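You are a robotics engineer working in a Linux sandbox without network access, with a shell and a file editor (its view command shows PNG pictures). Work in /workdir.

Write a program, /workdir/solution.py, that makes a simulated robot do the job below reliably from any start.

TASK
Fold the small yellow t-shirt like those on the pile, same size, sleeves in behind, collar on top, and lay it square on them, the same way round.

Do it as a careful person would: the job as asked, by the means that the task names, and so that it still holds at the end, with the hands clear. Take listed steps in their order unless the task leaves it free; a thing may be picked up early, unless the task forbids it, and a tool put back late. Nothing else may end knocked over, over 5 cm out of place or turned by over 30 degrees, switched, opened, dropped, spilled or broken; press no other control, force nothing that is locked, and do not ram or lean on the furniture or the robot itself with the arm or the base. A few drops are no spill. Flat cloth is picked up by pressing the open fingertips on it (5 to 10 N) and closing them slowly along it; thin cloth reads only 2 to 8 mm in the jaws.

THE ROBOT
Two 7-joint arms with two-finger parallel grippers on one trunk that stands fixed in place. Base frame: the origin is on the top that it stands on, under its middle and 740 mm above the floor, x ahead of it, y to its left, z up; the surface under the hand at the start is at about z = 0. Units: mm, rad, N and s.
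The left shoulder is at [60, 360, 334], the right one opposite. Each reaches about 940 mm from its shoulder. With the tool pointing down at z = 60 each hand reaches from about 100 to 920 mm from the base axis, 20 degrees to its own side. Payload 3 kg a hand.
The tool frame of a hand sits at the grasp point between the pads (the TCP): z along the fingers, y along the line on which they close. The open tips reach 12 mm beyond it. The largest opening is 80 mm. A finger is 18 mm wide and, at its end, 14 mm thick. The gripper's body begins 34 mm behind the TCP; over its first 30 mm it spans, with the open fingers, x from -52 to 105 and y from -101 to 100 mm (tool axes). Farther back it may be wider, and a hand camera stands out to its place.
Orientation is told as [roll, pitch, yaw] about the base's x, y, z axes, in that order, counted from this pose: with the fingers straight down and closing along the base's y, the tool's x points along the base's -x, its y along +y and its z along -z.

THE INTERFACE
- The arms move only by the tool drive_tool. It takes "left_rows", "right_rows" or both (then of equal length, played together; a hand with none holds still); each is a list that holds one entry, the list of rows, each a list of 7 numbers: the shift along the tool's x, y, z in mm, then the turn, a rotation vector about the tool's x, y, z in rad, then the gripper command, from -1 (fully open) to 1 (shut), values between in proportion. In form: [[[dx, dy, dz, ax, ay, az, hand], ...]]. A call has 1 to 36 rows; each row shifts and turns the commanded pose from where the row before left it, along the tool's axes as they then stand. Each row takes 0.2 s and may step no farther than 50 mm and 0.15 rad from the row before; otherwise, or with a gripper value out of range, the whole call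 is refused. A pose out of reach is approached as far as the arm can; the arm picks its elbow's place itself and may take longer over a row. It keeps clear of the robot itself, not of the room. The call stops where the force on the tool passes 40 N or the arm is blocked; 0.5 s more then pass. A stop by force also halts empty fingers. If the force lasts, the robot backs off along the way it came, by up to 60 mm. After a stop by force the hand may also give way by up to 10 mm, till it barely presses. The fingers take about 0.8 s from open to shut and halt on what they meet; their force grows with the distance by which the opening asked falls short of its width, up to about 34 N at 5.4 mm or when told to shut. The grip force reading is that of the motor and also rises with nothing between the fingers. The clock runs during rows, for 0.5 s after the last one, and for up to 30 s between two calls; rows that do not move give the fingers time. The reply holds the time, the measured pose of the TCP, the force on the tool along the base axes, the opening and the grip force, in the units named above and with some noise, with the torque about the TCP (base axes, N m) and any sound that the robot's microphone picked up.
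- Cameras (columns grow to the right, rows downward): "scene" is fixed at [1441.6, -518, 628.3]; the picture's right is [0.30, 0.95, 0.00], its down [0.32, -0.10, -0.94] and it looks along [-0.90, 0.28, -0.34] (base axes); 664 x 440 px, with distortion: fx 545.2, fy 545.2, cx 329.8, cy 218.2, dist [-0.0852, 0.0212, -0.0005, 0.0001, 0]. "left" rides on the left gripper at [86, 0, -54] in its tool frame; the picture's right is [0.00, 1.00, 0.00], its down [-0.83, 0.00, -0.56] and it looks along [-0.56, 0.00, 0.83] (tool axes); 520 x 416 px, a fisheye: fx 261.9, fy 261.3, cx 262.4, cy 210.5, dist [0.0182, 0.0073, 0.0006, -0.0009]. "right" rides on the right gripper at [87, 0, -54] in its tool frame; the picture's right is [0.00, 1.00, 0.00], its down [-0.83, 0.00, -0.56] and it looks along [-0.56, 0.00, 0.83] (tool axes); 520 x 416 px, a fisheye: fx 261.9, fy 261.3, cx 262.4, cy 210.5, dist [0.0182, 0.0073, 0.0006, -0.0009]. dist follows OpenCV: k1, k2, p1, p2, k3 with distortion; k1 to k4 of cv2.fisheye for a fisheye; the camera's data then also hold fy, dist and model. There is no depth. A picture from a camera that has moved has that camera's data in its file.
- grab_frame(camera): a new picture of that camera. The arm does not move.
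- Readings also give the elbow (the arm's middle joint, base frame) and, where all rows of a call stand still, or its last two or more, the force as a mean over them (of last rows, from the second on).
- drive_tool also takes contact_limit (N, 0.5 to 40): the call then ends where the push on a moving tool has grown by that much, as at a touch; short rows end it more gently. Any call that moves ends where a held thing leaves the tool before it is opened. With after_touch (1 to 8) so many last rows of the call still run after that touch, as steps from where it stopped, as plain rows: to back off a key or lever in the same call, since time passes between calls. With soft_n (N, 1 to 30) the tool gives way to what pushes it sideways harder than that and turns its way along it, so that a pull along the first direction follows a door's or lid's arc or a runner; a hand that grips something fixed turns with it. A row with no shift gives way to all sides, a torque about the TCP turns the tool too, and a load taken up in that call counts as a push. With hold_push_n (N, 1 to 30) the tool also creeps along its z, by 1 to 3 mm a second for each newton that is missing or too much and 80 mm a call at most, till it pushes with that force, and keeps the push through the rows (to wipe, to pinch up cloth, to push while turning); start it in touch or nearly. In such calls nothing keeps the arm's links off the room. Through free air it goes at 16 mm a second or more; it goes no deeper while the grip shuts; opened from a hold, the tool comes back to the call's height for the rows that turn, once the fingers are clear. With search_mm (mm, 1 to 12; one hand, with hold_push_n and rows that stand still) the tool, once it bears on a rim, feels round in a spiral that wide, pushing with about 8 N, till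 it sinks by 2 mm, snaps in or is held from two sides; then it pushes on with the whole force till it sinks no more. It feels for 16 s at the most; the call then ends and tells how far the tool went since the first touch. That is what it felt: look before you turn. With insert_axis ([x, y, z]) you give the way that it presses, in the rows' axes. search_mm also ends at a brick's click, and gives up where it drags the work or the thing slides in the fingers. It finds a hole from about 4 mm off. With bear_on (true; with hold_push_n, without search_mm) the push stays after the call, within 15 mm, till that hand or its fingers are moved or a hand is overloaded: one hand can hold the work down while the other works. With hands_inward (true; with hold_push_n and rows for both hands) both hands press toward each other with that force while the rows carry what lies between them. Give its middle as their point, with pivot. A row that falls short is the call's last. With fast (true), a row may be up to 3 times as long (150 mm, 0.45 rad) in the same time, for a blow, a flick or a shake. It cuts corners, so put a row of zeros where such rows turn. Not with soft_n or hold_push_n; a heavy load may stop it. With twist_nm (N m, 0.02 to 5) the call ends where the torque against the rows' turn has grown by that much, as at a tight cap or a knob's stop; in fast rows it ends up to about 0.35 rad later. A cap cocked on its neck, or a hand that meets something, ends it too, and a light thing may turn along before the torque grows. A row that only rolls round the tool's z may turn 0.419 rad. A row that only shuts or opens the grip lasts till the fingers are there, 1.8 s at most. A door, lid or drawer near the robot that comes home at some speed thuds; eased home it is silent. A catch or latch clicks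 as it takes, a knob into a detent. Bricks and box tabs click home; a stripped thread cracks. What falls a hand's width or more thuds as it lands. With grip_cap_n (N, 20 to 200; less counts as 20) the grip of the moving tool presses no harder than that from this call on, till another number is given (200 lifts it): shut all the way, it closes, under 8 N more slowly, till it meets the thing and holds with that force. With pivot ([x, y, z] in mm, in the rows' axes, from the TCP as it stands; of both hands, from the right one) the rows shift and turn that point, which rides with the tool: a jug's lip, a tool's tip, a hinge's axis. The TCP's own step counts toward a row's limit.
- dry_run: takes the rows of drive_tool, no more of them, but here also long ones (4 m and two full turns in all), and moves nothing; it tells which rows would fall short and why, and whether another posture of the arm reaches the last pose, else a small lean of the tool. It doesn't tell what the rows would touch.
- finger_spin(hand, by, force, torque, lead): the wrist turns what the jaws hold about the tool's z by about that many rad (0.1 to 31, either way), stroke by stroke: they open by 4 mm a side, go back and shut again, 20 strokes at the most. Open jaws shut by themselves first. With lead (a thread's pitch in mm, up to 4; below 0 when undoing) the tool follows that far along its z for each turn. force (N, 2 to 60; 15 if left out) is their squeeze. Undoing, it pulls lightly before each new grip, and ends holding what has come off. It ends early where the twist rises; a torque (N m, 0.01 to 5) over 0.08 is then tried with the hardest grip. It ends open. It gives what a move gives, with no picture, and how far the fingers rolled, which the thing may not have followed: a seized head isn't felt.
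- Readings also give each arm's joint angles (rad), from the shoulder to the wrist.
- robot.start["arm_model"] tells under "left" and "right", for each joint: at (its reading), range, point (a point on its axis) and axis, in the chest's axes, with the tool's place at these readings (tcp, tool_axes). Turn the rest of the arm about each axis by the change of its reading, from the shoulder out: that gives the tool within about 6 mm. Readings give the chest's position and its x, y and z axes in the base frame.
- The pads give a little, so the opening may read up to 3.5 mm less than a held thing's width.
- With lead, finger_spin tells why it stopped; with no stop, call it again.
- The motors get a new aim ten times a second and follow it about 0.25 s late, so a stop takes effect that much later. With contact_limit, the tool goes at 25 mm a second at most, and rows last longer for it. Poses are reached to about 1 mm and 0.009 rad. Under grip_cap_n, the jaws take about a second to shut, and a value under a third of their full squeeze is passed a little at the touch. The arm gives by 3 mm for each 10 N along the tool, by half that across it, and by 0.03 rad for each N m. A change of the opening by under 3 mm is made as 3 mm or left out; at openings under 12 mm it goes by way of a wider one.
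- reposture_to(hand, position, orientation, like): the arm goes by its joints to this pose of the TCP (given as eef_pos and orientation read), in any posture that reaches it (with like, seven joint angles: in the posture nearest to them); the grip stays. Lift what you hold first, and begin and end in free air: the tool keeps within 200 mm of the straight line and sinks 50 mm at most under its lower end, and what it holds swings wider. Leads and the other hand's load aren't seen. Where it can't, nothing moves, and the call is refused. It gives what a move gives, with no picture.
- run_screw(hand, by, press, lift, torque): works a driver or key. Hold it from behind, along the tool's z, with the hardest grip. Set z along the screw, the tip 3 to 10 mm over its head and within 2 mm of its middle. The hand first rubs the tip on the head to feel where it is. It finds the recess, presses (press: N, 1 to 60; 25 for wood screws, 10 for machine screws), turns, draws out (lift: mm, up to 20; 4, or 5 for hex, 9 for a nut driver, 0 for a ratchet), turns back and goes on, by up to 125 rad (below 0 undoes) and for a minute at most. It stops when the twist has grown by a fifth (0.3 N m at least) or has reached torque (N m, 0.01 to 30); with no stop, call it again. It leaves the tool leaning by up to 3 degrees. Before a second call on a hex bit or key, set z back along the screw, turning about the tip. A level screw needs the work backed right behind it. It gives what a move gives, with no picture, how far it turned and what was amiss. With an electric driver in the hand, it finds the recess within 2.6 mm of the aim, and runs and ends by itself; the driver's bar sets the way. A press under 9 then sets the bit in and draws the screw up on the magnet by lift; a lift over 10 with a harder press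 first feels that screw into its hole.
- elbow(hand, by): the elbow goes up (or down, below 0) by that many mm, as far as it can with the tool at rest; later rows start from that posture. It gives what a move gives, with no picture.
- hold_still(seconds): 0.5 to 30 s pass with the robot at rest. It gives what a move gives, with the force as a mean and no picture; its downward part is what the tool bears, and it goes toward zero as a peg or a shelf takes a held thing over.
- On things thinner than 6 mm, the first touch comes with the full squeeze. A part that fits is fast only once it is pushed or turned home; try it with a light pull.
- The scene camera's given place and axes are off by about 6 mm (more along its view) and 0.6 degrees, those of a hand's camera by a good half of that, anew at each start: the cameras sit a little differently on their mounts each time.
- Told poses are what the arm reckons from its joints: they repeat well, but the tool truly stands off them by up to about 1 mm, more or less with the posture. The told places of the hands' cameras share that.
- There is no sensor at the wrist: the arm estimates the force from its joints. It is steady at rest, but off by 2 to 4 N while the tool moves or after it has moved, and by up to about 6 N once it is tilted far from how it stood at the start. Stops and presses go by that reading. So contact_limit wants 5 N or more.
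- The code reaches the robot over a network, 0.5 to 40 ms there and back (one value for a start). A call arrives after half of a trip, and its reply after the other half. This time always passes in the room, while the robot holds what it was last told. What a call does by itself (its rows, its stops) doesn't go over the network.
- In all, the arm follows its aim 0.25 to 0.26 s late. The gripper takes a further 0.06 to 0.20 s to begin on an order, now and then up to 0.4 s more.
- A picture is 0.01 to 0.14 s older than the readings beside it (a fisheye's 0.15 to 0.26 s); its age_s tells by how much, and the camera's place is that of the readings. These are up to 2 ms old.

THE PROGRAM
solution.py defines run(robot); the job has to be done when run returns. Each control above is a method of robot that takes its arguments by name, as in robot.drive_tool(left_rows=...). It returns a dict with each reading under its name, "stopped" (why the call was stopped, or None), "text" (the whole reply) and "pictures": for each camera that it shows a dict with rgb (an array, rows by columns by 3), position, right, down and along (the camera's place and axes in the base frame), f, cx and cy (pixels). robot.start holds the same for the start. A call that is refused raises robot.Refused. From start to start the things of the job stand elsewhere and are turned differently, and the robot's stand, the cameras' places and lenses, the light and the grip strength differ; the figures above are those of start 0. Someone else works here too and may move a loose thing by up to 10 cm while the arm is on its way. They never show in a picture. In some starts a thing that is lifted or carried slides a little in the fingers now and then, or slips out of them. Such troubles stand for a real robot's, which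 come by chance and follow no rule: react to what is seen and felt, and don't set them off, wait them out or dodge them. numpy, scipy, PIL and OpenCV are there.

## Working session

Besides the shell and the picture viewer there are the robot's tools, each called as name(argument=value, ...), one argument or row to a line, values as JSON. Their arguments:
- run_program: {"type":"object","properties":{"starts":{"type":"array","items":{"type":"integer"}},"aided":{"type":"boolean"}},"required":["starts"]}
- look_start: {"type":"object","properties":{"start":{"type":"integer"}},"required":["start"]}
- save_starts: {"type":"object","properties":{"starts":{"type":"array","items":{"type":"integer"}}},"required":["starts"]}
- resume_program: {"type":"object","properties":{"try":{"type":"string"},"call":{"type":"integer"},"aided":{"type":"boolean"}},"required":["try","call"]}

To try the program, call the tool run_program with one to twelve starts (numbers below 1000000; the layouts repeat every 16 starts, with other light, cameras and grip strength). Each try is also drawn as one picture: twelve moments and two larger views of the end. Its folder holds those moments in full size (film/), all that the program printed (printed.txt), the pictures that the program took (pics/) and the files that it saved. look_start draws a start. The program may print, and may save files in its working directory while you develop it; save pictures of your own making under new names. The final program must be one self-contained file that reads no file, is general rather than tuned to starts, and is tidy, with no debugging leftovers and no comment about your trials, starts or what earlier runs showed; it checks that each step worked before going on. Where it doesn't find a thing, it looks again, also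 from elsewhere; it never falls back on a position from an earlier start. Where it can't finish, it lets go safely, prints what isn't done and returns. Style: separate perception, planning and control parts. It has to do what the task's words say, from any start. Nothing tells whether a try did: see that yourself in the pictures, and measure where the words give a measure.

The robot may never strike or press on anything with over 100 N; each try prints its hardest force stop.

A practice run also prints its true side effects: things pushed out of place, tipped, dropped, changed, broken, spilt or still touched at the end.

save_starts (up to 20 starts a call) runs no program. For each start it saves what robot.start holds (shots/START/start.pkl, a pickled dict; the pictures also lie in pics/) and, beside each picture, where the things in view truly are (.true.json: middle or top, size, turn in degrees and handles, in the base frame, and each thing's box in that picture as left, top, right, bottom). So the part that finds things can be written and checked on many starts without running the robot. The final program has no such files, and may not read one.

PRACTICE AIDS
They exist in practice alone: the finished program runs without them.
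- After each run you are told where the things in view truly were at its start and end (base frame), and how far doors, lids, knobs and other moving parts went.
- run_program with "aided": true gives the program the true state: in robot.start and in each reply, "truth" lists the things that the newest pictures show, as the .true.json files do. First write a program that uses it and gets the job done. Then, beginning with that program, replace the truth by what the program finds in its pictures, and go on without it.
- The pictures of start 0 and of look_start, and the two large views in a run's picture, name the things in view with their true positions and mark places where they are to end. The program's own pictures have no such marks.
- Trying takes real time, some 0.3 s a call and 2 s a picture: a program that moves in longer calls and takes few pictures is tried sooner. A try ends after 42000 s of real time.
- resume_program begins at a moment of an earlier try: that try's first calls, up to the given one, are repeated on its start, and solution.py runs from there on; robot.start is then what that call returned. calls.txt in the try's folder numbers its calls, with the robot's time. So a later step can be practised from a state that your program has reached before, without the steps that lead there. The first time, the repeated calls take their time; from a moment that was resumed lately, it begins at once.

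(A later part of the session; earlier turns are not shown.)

```bash
cd /workdir && cat src/10_geometry.py src/20_vision.py src/22_table.py src/27_pile.py src/28_sighting.py; cat tmp/k8.py; cat tmp/k3.py; cat dev/b.sh
```

```text
from collections import namedtuple
from functools import lru_cache
from itertools import permutations, product

import numpy as np
import cv2
from scipy import ndimage
from scipy.spatial.transform import Rotation

HANDS = ("left", "right")
OTHER = {"left": "right", "right": "left"}
SIDE = {"left": 1, "right": -1}
SHOULDER = {"left": np.array([60.0, 360.0, 334.0]), "right": np.array([60.0, -360.0, 334.0])}
DOWN = np.diag([-1.0, 1.0, -1.0])


class Trouble(Exception):
    """A step did not go as planned."""


# ---------------------------------------------------------------- geometry

def norm(v):
    return np.linalg.norm(v, axis=-1)


def unit(v):
    v = np.asarray(v, float)
    return v / np.maximum(norm(v), 1e-9)[..., None]


def perp(v):
    return np.array([-v[1], v[0]])


def cross2(a, b):
    return a[..., 0] * b[..., 1] - a[..., 1] * b[..., 0]


def turned(points, angle):
    c, s = np.cos(angle), np.sin(angle)
    return np.stack([c * points[..., 0] - s * points[..., 1], s * points[..., 0] + c * points[..., 1]], -1)


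def heading(angle):
    return np.array([np.cos(angle), np.sin(angle)])


def angle_of(v):
    return np.arctan2(v[1], v[0])


def wrap(angle, period=2 * np.pi):
    return (angle + period / 2) % period - period / 2


def at(xy, z):
    return np.array([xy[0], xy[1], z], float)


def rpy(roll=0.0, pitch=0.0, yaw=0.0):
    return Rotation.from_euler("xyz", [roll, pitch, yaw]).as_matrix() @ DOWN


def leaning(yaw, lean):
    """Tool axes: turned about the vertical, tilted about the tool's x, then leant about the line of its fingers."""
    return rpy(yaw=yaw) @ Rotation.from_euler("XY", lean).as_matrix()


def turn_between(a, b):
    """Rotation vector, in the axes of frame a, that leads to frame b."""
    return Rotation.from_matrix(a.T @ b).as_rotvec()


# ---------------------------------------------------------------- perception: pictures

BOX, RES = (-40, 660, -900, 800), 2.0      # the part of the room that is mapped (x from, to; y from, to), mm a cell
GRID = np.stack(np.meshgrid(np.arange(*BOX[:2], RES), np.arange(*BOX[2:], RES), indexing="ij"), -1)
LENS_LIMIT = 1.04           # rad from the axis of a hand's camera
FINGERS_FROM = 0.22         # rad below that axis
BLEACHING = ((210, 240), (1.0, 1.4))        # makes up for the colour that yellow loses in too much light


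def project(picture, points):
    """Pixels of points in the picture of a hand's camera, and whether the points are in free view."""
    ray = points - picture["position"]
    x, y, z = (ray @ np.asarray(picture[axis]) for axis in ("right", "down", "along"))
    radius = np.maximum(np.hypot(x, y), 1e-9)
    angle = np.arctan2(radius, z)
    scale = angle * np.polyval([*picture["dist"][::-1], 1], angle ** 2) / radius
    column, row = x * scale * picture["f"] + picture["cx"], y * scale * picture["fy"] + picture["cy"]
    free = (angle < LENS_LIMIT) & (y * scale < FINGERS_FROM) & (row > 1)
    return column, row, free & (column > 1) & (column < picture["rgb"].shape[1] - 2)


def sample(picture, points):
    """The colours that a picture shows at a grid of points, and whether the points are in free view."""
    column, row, free = project(picture, points)
    return cv2.remap(picture["rgb"].astype(np.float32), np.float32(column), np.float32(row), cv2.INTER_LINEAR), free


def blurred(image, cells):
    return cv2.GaussianBlur(np.float32(image), (0, 0), cells)


def shade(colours):
    return np.log(colours[..., 0] + colours[..., 1] + 1)


def largest(mask):
    labels, count = ndimage.label(mask)
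    return labels == 1 + np.argmax(np.bincount(labels.ravel())[1:]) if count else mask


def contrast(a, b):
    return (a - b) / (a + b + 8)


def is_dyed(colours):
    """Whether colours are the yellow of the shirt or the green of its print, be the light warm or cold."""
    red, green, blue = np.moveaxis(colours, -1, 0)
    return (contrast(green, red) + contrast(green, blue)) * np.interp(green, *BLEACHING) > 0.125


def is_print(colours):
    return is_dyed(colours) & (contrast(colours[..., 1], colours[..., 0]) > 0.04)


class View:
    """Pictures laid onto a level plane. Each cell has the colour of the camera that looks most steeply at it."""

    def __init__(self, pictures, height=4.0):
        points = np.dstack([GRID, np.full(GRID.shape[:2], height)])
        colours, free = zip(*(sample(picture, points) for picture in pictures))
        self.colours, self.free = np.array([blurred(colour, 0.7) for colour in colours]), np.array(free)
        steep = self.free * [unit(picture["position"] - points)[..., 2] for picture in pictures]
        self.seen = self.free.any(0)
        self.rgb = np.take_along_axis(self.colours, np.argmax(steep, 0)[None, ..., None], 0)[0] * self.seen[..., None]

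    def agreed(self, masks):
        """The cells that belong to a mask in every picture that shows them."""
        return (masks | ~self.free).all(0) & self.seen

    def shirt(self, table):
        """The cells that the yellow shirt covers, its print included."""
        cloth = self.agreed(is_dyed(self.colours)) & table.holds(GRID, -6)
        core = largest(ndimage.binary_opening(cloth & ~is_print(self.rgb)))
        if core.sum() * RES ** 2 < 6000:
            return None
        return ndimage.binary_fill_holes(largest(cloth & (ndimage.distance_transform_edt(~core) * RES < 50)))

    def print_mask(self):
        """The cells that show the green print of a shirt."""
        return ndimage.binary_opening(is_print(self.rgb))


class Table:
    """The top that the robot stands on: its front edge and its two ends."""

    def __init__(self, front, right, left):
        self.front, self.right, self.left = front, right, left

    def holds(self, points, margin=0.0):
        x, y = points[..., 0], points[..., 1]
        return (x < self.front - margin) & (y > self.right + margin) & (y < self.left - margin)


def find_table(view):
    red, _, blue = np.moveaxis(view.rgb, -1, 0)
    tint = contrast(blue, red)
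    near = view.seen & (GRID[..., 0] > 150) & (GRID[..., 0] < 400) & (np.abs(GRID[..., 1]) < 450)
    top = largest(ndimage.binary_opening(tint > 0.35 * np.median(tint[near]), iterations=2))
    columns = top.any(0) & view.seen[GRID[:, 0, 0] > 550].any(0)
    if columns.sum() * RES < 400:
        return None
    fronts = np.where(top, GRID[..., 0], -np.inf).max(0)[columns]
    front = np.percentile(fronts, 60)
    across = GRID[0, :, 1][top[(GRID[:, 0, 0] > 200) & (GRID[:, 0, 0] < front)].sum(0) > 10]
    return Table(front, across.min(), across.max())


# ---------------------------------------------------------------- perception: folded shirts

FOLDED_THICKNESS = 21.0
RIM_DROP = 18.0             # a folded shirt is widest this far below its top
EDGE_ROOM = 24.0            # a pinch keeps this far from the table's edge


class Folded:
    """The outline of a folded shirt. Its axes run from the collar to the other end, and across."""

    def __init__(self, shape, downward, trees, top=0.0):
        self.shape, self.trees, self.top, self.centre = shape, trees, top, shape.centre
        turn = np.radians(cv2.minAreaRect(shape.edge.astype(np.float32))[2])
        self.angle = angle_of(downward) + wrap(turn - angle_of(downward), np.pi / 2)
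        for _ in range(2):
            along, right, left = self.sides()
            self.angle += np.polyfit(along, (right + left) / 2, 1)[0]
        outline = self.local(shape.edge)
        self.length, self.width = np.ptp(outline, axis=0)
        self.centre = self.place(*(outline.min(0) + outline.max(0)) / 2)
        self.fill = shape.area / (self.length * self.width)

    def place(self, along, across=0.0):
        return self.centre + turned(np.array([along, across]), self.angle)

    def local(self, points):
        return turned(points - self.centre, -self.angle)

    def sides(self, count=12):
        """Stations along the axis, short of both ends, and how far the cloth reaches to each side there."""
        along, across = self.local(self.shape.points).T
        stations = np.percentile(along, np.linspace(14, 88, count))
        bands = [across[np.abs(along - station) < 5] for station in stations]
        return stations, np.array([band.min() for band in bands]), np.array([band.max() for band in bands])

    def bulge(self):
        """How far the cloth sticks out beyond the usual run of its sides."""
        _, right, left = self.sides()
        return self.width / 2 - min(-np.median(right), np.median(left))

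    def collar_offset(self):
        """How far to the side of the axis the notch of the collar lies."""
        along, across = self.local(self.shape.points).T
        stations = np.arange(-66.0, 67.0, 3.0)
        tops = np.array([-along[np.abs(across - station) < 2].min(initial=0) for station in stations])
        offsets = np.arange(-45.0, 46.0)
        rests = tops[:, None] - np.interp(np.abs(stations[:, None] - offsets), *HALF_PATTERN[:4:-1].T)
        return offsets[np.argmin(np.polyfit(stations, rests, 1, full=True)[1])]

    def distance(self, points):
        return (np.abs(self.local(points)) - [self.length / 2, self.width / 2]).max(-1)


def shirt_around(trees, view, free):
    """The region that has the colour of the cloth round a print."""
    away = ndimage.distance_transform_edt(~trees) * RES
    rings = [free & (away > near) & (away < far) for near, far in ((4, 16), (130, 220))]
    if min(ring.sum() for ring in rings) < 200:
        return None
    cloth, ground = (np.median(view.rgb[ring], 0) for ring in rings)
    alike = ndimage.binary_closing(trees | free & (norm(view.rgb - cloth) < 0.5 * norm(cloth - ground)), iterations=3)
    labels = ndimage.label(ndimage.binary_opening(alike, iterations=2) | trees)[0]
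    shape = Shape(ndimage.binary_dilation(ndimage.binary_fill_holes(labels == labels[trees][0])))
    return shape if shape.area > 20000 and view.seen[shape.field < 5].all() else None


def find_pile(picture, table, top):
    """The pile's top shirt, if its top is at the given height."""
    view, eye = View([picture], top - RIM_DROP), picture["position"]
    behind = eye[:2] + (GRID - eye[:2]) * eye[2] / (eye[2] - top)
    free = view.seen & table.holds(behind, 6) & (GRID[..., 0] > 40) & (contrast(view.rgb[..., 0], view.rgb[..., 2]) < 0.2)
    labels = ndimage.label(ndimage.binary_closing(view.print_mask() & free, iterations=3))[0]
    for label in np.flatnonzero(np.bincount(labels.ravel()) * RES ** 2 > 1200)[1:]:
        shape, trees = shirt_around(labels == label, view, free), GRID[labels == label]
        pile = shape and Folded(shape, trees.mean(0) - shape.centre, trees, top)
        if pile and pile.fill > 0.8 and 1.05 < pile.length / pile.width < 1.45:
            return pile
    return None


def pile_height(pictures, piles):
    """The pile's height in whole shirts, by how its print shifts between two pictures from the same height."""
    base = pictures[0]["position"][:2] - pictures[1]["position"][:2]
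    shift, eye = piles[0].trees.mean(0) - piles[1].trees.mean(0), pictures[0]["position"][2]
    height = eye - (eye - piles[0].top + RIM_DROP) * (base @ base) / max(base @ (base - shift), 1e-9)
    return FOLDED_THICKNESS * np.clip(np.round(height / FOLDED_THICKNESS + 0.2), 2, 8)


def pile_has_moved(pictures, pile):
    """Whether pictures that show the place of the pile's print all miss it there."""
    cells, shares = pile.shape.cells(pile.trees), []
    for view in (View([picture], pile.top) for picture in pictures):
        clear = view.seen[cells] & (contrast(view.rgb[cells][:, 0], view.rgb[cells][:, 2]) < 0.2)
        if clear.mean() > 0.8:
            shares.append(view.print_mask()[cells][clear].mean())
    return max(shares, default=1.0) < 0.35


class Room:
    """What is known of the table and the pile."""

    def __init__(self):
        self.table = self.pile = None

    def ground(self, points):
        """The height that the hands have to stay above."""
        height = np.zeros(points.shape[:-1])
        if self.table:
            height -= 2 * np.maximum(points[..., 0] - self.table.front - 15, 0)
        if self.pile:
            height = np.maximum(height, self.pile.top - 2 * np.maximum(self.pile.distance(points) - 10, 0))
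        return height

    def on_pile(self, point):
        return bool(self.pile) and self.pile.distance(point) < 0

    def floor(self, point):
        return self.pile.top + FOLDED_THICKNESS if self.on_pile(point) else 0.0

    def firm(self, point):
        """Whether both open fingertips find the same firm ground round a point."""
        return self.table.holds(point, EDGE_ROOM) and not -12 < self.pile.distance(point) < 45

    def free_to(self, near):
        """How far to the left the table is free of the pile, from x = near to its front edge."""
        outline = self.pile.shape.edge
        return (outline[:, 1] + np.maximum(near - outline[:, 0], 0)).min()


# ---------------------------------------------------------------- perception: the state of the work

COLLAR_REACH = 74.0         # from the middle of the shirt's upper end


class Sighting:
    """The yellow shirt as a view shows it."""

    def __init__(self, view, mask, table):
        self.view, self.shape = view, Shape(mask, table.front)
        self.trees = GRID[view.print_mask() & mask]
        self.shows_print = len(self.trees) * RES ** 2 >= 1200
        self.whole = view.seen[self.shape.field < 6].all()

    def folded(self, print_end):
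        """Its outline as a folded shirt whose print lies nearer the collar (-1) or nearer the other end (1)."""
        if not self.shows_print:
            return None
        return Folded(self.shape, print_end * (self.trees.mean(0) - self.shape.centre), self.trees)

    def creasing(self, folded):
        """How deep the shadows of creases are in the plain cloth, away from the collar and the print."""
        colours, places = self.view.rgb, folded.local(GRID)
        warmth = contrast(colours[..., 0], colours[..., 2]) * ~is_print(colours) * self.shape.mask
        plain = ndimage.binary_erosion(warmth > 0.8 * np.median(warmth[self.shape.mask]), iterations=2)
        fine, broad = (blurred(shade(colours) * plain, cells) / np.maximum(blurred(plain, cells), 1e-3) for cells in (1.2, 5))
        trees = folded.local(self.trees)
        trunks = (np.abs(places - [trees[:, 0].max() + 6, trees[:, 1].mean()]) < [16, PRINT_WIDTH / 2]).all(-1)
        collar = norm(places - [-folded.length / 2, folded.collar_offset()]) < COLLAR_REACH
        return np.percentile(np.append((broad - fine)[ndimage.binary_erosion(plain, iterations=2) & ~trunks & ~collar], 0), 98)


def relief(pictures, shape, floor):
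    """Places inside an outline, each with the height over the floor at which pictures of it agree best."""
    window = ndimage.find_objects(np.int8(shape.field < 20))[0]
    places, heights, misfits = GRID[window], np.arange(0.0, 75.0, 2.0), []
    for height in heights:
        points = np.dstack([places, np.full(places.shape[:2], floor + height)])
        shades = [shade(sample(picture, points)[0]) for picture in pictures]
        grains = [blurred(image, 0.8) - blurred(image, 2.5) for image in shades]
        misfits.append(blurred(np.var([grain / np.sqrt(blurred(grain ** 2, 3) + 1e-5) for grain in grains], 0), 4.5))
    sure = (shape.field[window] < -8) & (np.min(misfits, 0) < 0.55 * np.median(misfits, 0))
    found = ndimage.grey_opening(heights[np.argmin(misfits, 0)] * sure, 5)
    return places.reshape(-1, 2), found.ravel()


def sight_shirt(pictures, room, height):
    """The shirt, whose outline lies at the given height above the table, unless it is on the pile."""
    view = View(pictures, height)
    mask = view.shirt(room.table)
    if mask is not None and room.on_pile(GRID[mask].mean(0)):
        view = View(pictures, room.pile.top + FOLDED_THICKNESS / 2)
        mask = view.shirt(room.table)
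    return None if mask is None else Sighting(view, mask, room.table)


def strip_flaws(strip):
    """Measures of the shirt with both sides folded in; each should stay under 1."""
    if not strip:
        return {"the front is not on top": np.inf}
    _, right, left = strip.sides()
    return {"its length is off": abs(strip.length - 433) / 30,
            "its width is off": abs(np.median(left - right) - 163) / 16,
            "it tapers": np.ptp(left - right) / 24,
            "cloth sticks out": strip.bulge() / 15,
            "the print is off the middle": abs(np.percentile(strip.local(strip.trees)[:, 1], (2, 98)).mean() - PRINT_MIDDLE[0]) / 14,
            "the collar is off the middle": abs(strip.collar_offset()) / 15}


def final_flaws(sighting, thickness, pile):
    """Measures of the shirt on the pile; each should stay under 1."""
    shirt = sighting.folded(1)
    if not shirt:
        return {"the front is not on top": np.inf}
    outline, size = pile.local(shirt.shape.edge), np.array([pile.length, pile.width])
    return {"it is turned against the pile": abs(wrap(shirt.angle - pile.angle)) / 0.14,
            "its size is off": np.abs(np.ptp(outline, axis=0) - size).max() / 25,
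            "its edges are off": np.abs(np.abs([outline.min(0), outline.max(0)]) - size / 2).max() / 25,
            "cloth sticks out": shirt.bulge() / 15,
            "it is not flat": (thickness - FOLDED_THICKNESS) / 25,
            "it is creased": sighting.creasing(shirt) / 0.09,
            "it is not square": (1 - shirt.fill) / 0.2,
            "the collar is off the middle": abs(shirt.collar_offset()) / 22}
exec(open('/workdir/tmp/k3.py').read())
KS=PILES; exec(sys.argv[1])
def one(k,a,span=84):
    c=PILES[k]; front=466 if k in(6,15) else 512
    p=room.pile; p.centre=np.array(c[:2],float); p.angle=np.radians(c[2]-90); room.table=Table(front,-900,800)
    class S: edge=np.array([p.place(u,v) for u in np.linspace(-111,111,20) for v in (-92,92)])
    p.shape=S; m=np.array([front-119.,folding_station(room)])
    p.length=227; span=max(span+.7*overreach(p),84)
    g=Grasp(m+span/2*heading(a),m-span/2*heading(a)); way=approaching_way(g,room,56)
    rows,s0=plan_rows(ch,room,begin(Pair(380,g.centre[1],430,260)),way,True); now=last(rows); l0=np.array([-now[h].lean[1] for h in HANDS])
    r,s1,i=best(now,carrying_ways(g,p,l0)); now=straighten(last(r))
    r,s,i=best(now,landing_ways(g.span,p,l0)); w=swing(r,p,l0); r,s,i=best(now,landing_ways(g.span,p,l0,w)); i=i+10*0; print('%+d>%+d'%(w,swing(r,p,l0)),end=' '); z=np.array([q.pos[2] for q in r['left']]); j=np.argmin(abs(z-242))
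    f=lambda v:','.join('%d'%round(10*x) for x in v)
    return ' '.join(('%s s%s st%d tw %s tilt %s end %s %s'%(f(l0),f((s0,s1,s)),i,f([-r[h][j].lean[1] for h in HANDS]-l0),f([SIDE[h]*r[h][j].lean[0] for h in HANDS]),f([SIDE[h]*r[h][-1].lean[0] for h in HANDS]),why(r))).split())
for k in KS: print(k,*['%-58s'%one(k,a) for a in (np.pi,0)],round(overreach(room.pile)))
exec(open('/workdir/tmp/k2.py').read())
exec([l for l in open('/workdir/dev/dbg.py') if l.startswith('PILES')][0])
def last(rows): return {h:rows[h][-1] for h in HANDS}
def best(now,ways):
    b=None
    for i,w in enumerate(ways):
        rows,s=plan_rows(ch,room,now,w,False)
        if b is None or s<b[1]: b=rows,s,i
        if s<.9: break
    return b
def straighten(now):
    o={}
    for h,p in now.items():
        q=p.joints.copy()
        if abs(q[2])>.35:
            for k in range(10): q[2]*=.6; q=ch[h].step(q[None],p.pos,p.frame[None],held=[2])[0]
        o[h]=p._replace(joints=q,balls=ch[h].body(q[None])[2][0])
    return o
def one(c,front,a,span=84):
    p=room.pile; p.centre=np.array(c[:2],float); p.angle=np.radians(c[2]-90); room.table=Table(front,-900,800)
    class S: edge=np.array([p.place(u,v) for u in np.linspace(-111,111,20) for v in (-92,92)])
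    p.shape=S; m=np.array([front-113.,folding_station(room)])
    g=Grasp(m+span/2*heading(a),m-span/2*heading(a)); way=approaching_way(g,room,56)
    way.append({h: dict(point,pos=point["pos"]-[0,0,18]) for h,point in way[-1].items()})
    rows,s=plan_rows(ch,room,begin(Pair(380,m[1],430,260)),way,True); now=last(rows); l0=np.array([-now[h].lean[1] for h in HANDS]); o='%.1f'%s
    r,s,i=best(now,carrying_ways(g,p,l0)); o+=' | %d %.1f %s'%(i,s,why(r).split('@')[0]*int(s>.9)); now=straighten(last(r)); sp=[[-q.lean[1] for q in r[h] if q.pos[2]>200] for h in HANDS]; worst=s
    r,s,i=best(now,landing_ways(span,p,l0)); o+=' | %d %.1f %s'%(i,s,why(r)*int(s>.9)); sp=[a+[-q.lean[1] for q in r[h] if q.pos[2]>200] for a,h in zip(sp,HANDS)]
    return o+' %s'%np.round([min(v)-l for v,l in zip(sp,l0)],1),max(worst,s)
if sys.argv[0].endswith('k3.py'):
  for k,c in PILES.items(): print(k,c,*['%-48s'%one(c,466 if k in(6,15) else 512,a)[0] for a in (0,np.pi)])
cd /workdir; python3 dev/build.py src/[1-5]*.py dev/dbg.py dev/watch.py "$@"; date
```

```bash
cd /workdir && cp -r src tmp/src_043 && cat dev/sub.py && cat tmp/k2.py tmp/k11.py && cat dev/watch.py && cat dev/lg2.py tmp/r.py
```

```text
def sub(p,*pairs):
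    p=__import__('glob').glob('/workdir/src/'+p+'*')[0] if p[0].isdigit() else '/workdir/'+p
    s=open(p).read()
    for a,b in pairs:
        if isinstance(a,tuple):
            i=s.index(a[0]); j=s.index(a[1],i+1) if a[1] else len(s); s=s[:i]+b+s[j:]
        else:
            assert s.count(a)==1,(p,a,s.count(a)); s=s.replace(a,b)
    open(p,'w').write(s)
__name__='x'; exec(open('/workdir/tmp/k.py').read())
class P: top=42; length=222; width=183; centre=np.array([349.,407]); angle=0.
P.local=Folded.local; P.distance=Folded.distance; P.place=Folded.place; room.pile=P()
def why(rows):
    S=np.array([[ch[h].strains(p.joints[None],p.pos,o,room)[1][0] for p,o in zip(rows[h],rows[OTHER[h]])] for h in HANDS]); j,i,k=np.unravel_index(S.argmax(),S.shape)
    return "%s-%s@%d/%d"%("lr"[j],"gap trunk ground limit stretch wall miss q3 q5 q6".split()[k],i,len(S[0]))
if sys.argv[0].endswith('k2.py'):
  for span in (100,75,55,40):
    for y in (-30,-240):
      for a in (0,np.pi):
        c=np.array([400.,y]); g=Grasp(c+span/2*heading(a),c-span/2*heading(a)); way=approaching_way(g,room,70)
        way.append({h: dict(point,pos=point["pos"]-[0,0,18]) for h,point in way[-1].items()})
        rows,s=plan_rows(ch,room,begin(Pair(380,y,430,260)),way,True); print(span,y,round(a,1),'%.2f'%s,why(rows),[rows[h][-1].lean.round(2) for h in HANDS])
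exec(open('/workdir/tmp/k3.py').read())
p=room.pile; p.centre=np.array([300.,600])
for front,y in ((512,-20),(512,-90),(512,-160),(512,-235),(466,-20)):
    room.table=Table(front,-900,800); hung=Pair(front-85,y,400,372)
    rows,s=plan_rows(ch,room,begin(hung),folding_way(room,hung),False); j=np.argmin([q.pos[0] for q in rows['left']])
    print(front,y,'%.1f'%s,*[[round(SIDE[h]*rows[h][i].lean[0],1) for i in (j-2,j,j+2,j+4,-1)]+[round(rows[h][j].lean[1],1)] for h in HANDS])


def after(owner, name):
    def deco(g):
        f = getattr(owner, name) if owner else globals()[name]
        def call(*a, **k):
            r = f(*a, **k); g(r, *a, **k); return r
        setattr(owner, name, call) if owner else globals().__setitem__(name, call)
    return deco


def before(owner, name):
    def deco(g):
        f = getattr(owner, name)
        def call(*a, **k):
            g(*a, **k); return f(*a, **k)
        setattr(owner, name, call)
    return deco


def shoot(tag, marks=(), lines=()):
    s = LAST["shirt"]; L = LAST.pop("lie", None)
    snap(s.view.rgb, tag + ("_%d" % L.score if L else ""), None, marks, truth(), list(lines) + ([L.edge] if L and L.score > 150 else []))
    np.savez_compressed("m%02d" % LAST["shot"], mask=s.shape.mask, trees=s.trees, front=s.shape.front)


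@after(None, "sight_shirt")
def _(r, *a): LAST["shirt"] = r or LAST.get("shirt")
@after(None, "fit_shirt")
def _(r, *a): LAST["lie"] = r
@after(Job, "seek_shirt")
def _(r, J): show(J.arms, "LOOK %d" % (LAST["shot"] + 1), ())
@after(Job, "survey")
def _(r, J): print("table", J.room.table.front, J.room.table.right, "free", J.room.free_to(160).round(), "stations", round(spreading_station(J.room, 370)), round(folding_station(J.room)))
@after(Job, "measure_pile")
def _(r, J): p = J.room.pile; print("   pile", p.centre.round(), np.degrees(p.angle).round(1), p.length.round(), p.width.round(), round(p.top), "true", PILES[START % 16])
@after(None, "strip_flaws")
def _(r, s): print("   STRIP", {k.split()[1]: round(float(v), 2) for k, v in r.items()}, s and (s.length.round(), s.width.round(), np.ptp(s.sides()[1:], axis=0)[[0, 3, 6, 9, 11]].round(), "collar", s.collar_offset(), "print", s.local(s.trees.mean(0)).round(), "at", s.centre.round(), np.degrees(s.angle).round()))
@after(None, "final_flaws")
def _(r, s, th, p):
    s = s.folded(1)
    print("   FINAL", {[w for w in k.split() if w not in 'it its is not the cloth'.split()][0]: round(float(v), 2) for k, v in r.items()})
    if s:
        o = p.local(s.shape.edge)
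        print("   size %d x %d widths %s fill %.3f bulge %d collar %d turn %.1f from %s to %s" % (s.length, s.width, np.ptp(s.sides()[1:], axis=0)[[0, 2, 4, 6, 9, 11]].round(), s.fill, s.bulge(), s.collar_offset(), np.degrees(wrap(s.angle - p.angle)), o.min(0).round(), o.max(0).round()))
    c = PILES[START % 16]
    for t in LAST["truth"] or []:
        if "yellow" in t["name"]:
            loc = lambda q: turned(np.array(q)[..., :2] - c[:2], -np.radians(c[2] - 90)).round().astype(int).tolist()
            print("   size true c", *loc(t["corners"]), "H", *loc(t["own_corners"]), "N", loc(t["neck"]), "top", round(t["top_z"]))
    shoot("end", lines=[np.array(c[:2]) + turned(np.array([(1, 1), (1, -1), (-1, -1), (-1, 1)]) * [114.5, 94.5], np.radians(c[2] - 90))])
@after(None, "relief")
def _(r, pics, shape, floor):
    s = LAST["shirt"]; F = s.folded(1); p = LAST["arms"].room.pile
    print("   RELIEF %d/%s@%d,%d" % (r[1].max(), "".join(str(round(t["top_z"] - 42)) for t in LAST["truth"] or [] if "yellow" in t["name"]), *p.local(r[0][r[1].argmax()])), F and "w%d cr%d" % (F.width, 1000 * s.creasing(F)))
    np.savez_compressed("relief%d" % LAST["calls"], p=r[0], h=r[1])
@after(None, "swing")
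def _(r, *a): print("   SWING %.0f" % r)
@before(Handling, "spread")
def _(H, g): print("  spread", g.kind, "%.1f" % g.cost, "taut", g.taut and round(g.taut), "span", round(g.span), "angle", round(np.degrees(g.angle)), "score", round(LAST["lie"].score)); shoot(g.kind, g.points.values())
@before(Handling, "fold_sides")
def _(H, g): print("  Z taut", round(g.taut), "span", round(g.span), "angle", round(np.degrees(g.angle)), "score", round(LAST["lie"].score)); shoot("Z", g.points.values())
@before(Handling, "fold_in_half")
def _(H, g, *a): print("  U span", round(g.span), "angle", round(np.degrees(g.angle))); shoot("U", g.points.values())
@after(Handling, "lay_on_pile")
def _(r, H, *a): H.arms.picture("scene"); show(H.arms, "   stacked", ())
@after(Handling, "fold_in_half")
def _(r, *a): LAST["arms"].picture("scene"); print("   size leans", *(a.lean.round(2) for a in LAST["arms"].aim.values()))
@after(Arms, "__init__")
def _(r, A, *a): LAST["arms"] = A
@after(Handling, "nip")
def _(r, H, hands, *a): show(H.arms, "   nip", hands)
@before(Handling, "stretch")
def _(H, hung): LAST["pulls"] = []
@after(Arms, "move")
def _(r, A, *a, **k):
    if "pulls" in LAST: LAST["pulls"].append("%.1f" % (A.force("right")[1] - A.force("left")[1]))
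@after(Handling, "stretch")
def _(r, H, hung): show(H.arms, "   stretched %d pulls %s" % (r.span, ",".join(LAST.pop("pulls"))))
@before(Handling, "put_down")
def _(H): show(H.arms, "   putdown pulls %s" % ",".join(LAST.pop("pulls", [])))
@before(Handling, "let_go")
def _(H, *a, **k): show(H.arms, "   let go")
@after(Arms, "plan")
def _(r, A, way, level=False):
    rows, s = r
    if s > .8 and len(rows) == 2:
        S = np.array([[A.chains[h].strains(p.joints[None], p.pos, o, A.room)[1][0] for p, o in zip(rows[h], rows[OTHER[h]])] for h in HANDS]); j, i, k = np.unravel_index(S.argmax(), S.shape)
        print("   ~ plan %.2f" % s, "level" * level, "lr"[j], "gap trunk ground limit stretch wall miss q3 q5 q6".split()[k], "%d/%d" % (i, len(S[0])), rows[HANDS[j]][i].pos.round(), rows[HANDS[j]][i].joints.round(1))


_run = run
setup = lambda: None


def run(robot):
    global START, RUN
    RUN = os.getcwd().split("/")[-1].split("_")[0]
    START = int(os.getcwd().split("start")[-1]); setup()
    _run(Spy(robot))
    builtins.print(open("log.txt").read().split("\n")[-2], "real %d" % (time.time() - T0))
import sys,glob,re
# compact: steps as letters, then the measures of each stacking
for d in sum([sorted(glob.glob('/workdir/runs/'+g+('' if 'start' in g else '*')),key=lambda d:int(d.split('start')[1])) for g in sys.argv[1].split(',')],[]):
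    o=''; rows=[]
    for l in open(d+'/log.txt'):
        t=l.split()
        if not t: continue
        if t[0]=='spread': o+={'tips':'t','side':'S','top':'T','hem':'H'}[t[1]]
        elif t[0] in 'ZU': o+=t[0]
        elif t[0]=='Letting': o+='<slip>' if 'slipped' in l or 'left the' in l else '<miss>' if 'get hold' in l else '<%s>'%l[19:50].strip()
        elif t[0] in('STRIP','FINAL'):
            v=eval(l[l.index('{'):l.index('}')+1],{'inf':9}); k=max(v,key=v.get); o+='(%s %.2f) '%(k.replace('is not','fill').replace('is turned','turn').split()[0],v[k])
            if t[0]=='STRIP': strip=' '.join(re.sub(r"np.float\d+|array|[()',]|\.0?\b|\.(?=\W)",'',l[l.index('}')+1:]).split()).replace('collar','c').replace('print','p').split(' at')[0]
        elif t[0]=='SWING': o+='s'+t[1]
        elif t[0]=='RELIEF': o+='['+t[1].split('@')[0]+t[2]+']'
        elif t[0]=='size' and t[2]=='x': rows.append('     '+strip+' -> '+' '.join(t[1:]).replace('. ',' ').replace('.]',']').replace('widths ','').replace('collar','c').replace('bulge','b').replace('from ','').replace(' to ','').replace('fill 0',''))
        elif t[0]=='size' and t[1]=='true' and rows: rows[-1]+=' '+l[l.index('N'):].strip()
    print(d.split('/')[-1].replace('_start',':'),o)
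    if len(sys.argv)<3: print('\n'.join(rows))
import sys,glob,re,numpy as np
num=lambda s:[float(x) for x in re.findall(r'-?\d+\.?\d*',re.sub(r'np.float\d+','',s))]
R=[]
for d in sum([sorted(glob.glob('/workdir/runs/'+g+'*')) for g in sys.argv[1].split(',')],[]):
    st=0
    for l in open(d+'/log.txt'):
        t=l.split()
        if not t: continue
        if t[0]=='STRIP' and 'inf' not in l: S=num(l[l.index('}'):])
        if t[0]=='U': a=int(t[4]); st=1; w0=None
        if t[:2]==['size','leans'] and st==1: L=num(l); st=2
        if t[0]=='RELIEF' and w0 is None: w0=t[2]
        if t[0]=='size' and t[2]=='x':
            F=num(l); R.append((abs(a)>90,'%s L%-2d a%-3d lean %.1f %.1f | strip %d c%+d p%+d | flare %+d fill %.2f off %+d turn %+.0f collar %+d %s'%(d[-11:].replace('_start',':'),int(d.split('start')[1])%16,a,-L[1],-L[3],S[2],S[7],S[9],F[1]-S[2],F[8],(F[-1]+F[-3])/2,F[11],F[10],w0 or '')))
for r in sorted(R,key=lambda r:(r[0],r[1][r[1].index('lean'):])): print(r[1])
```

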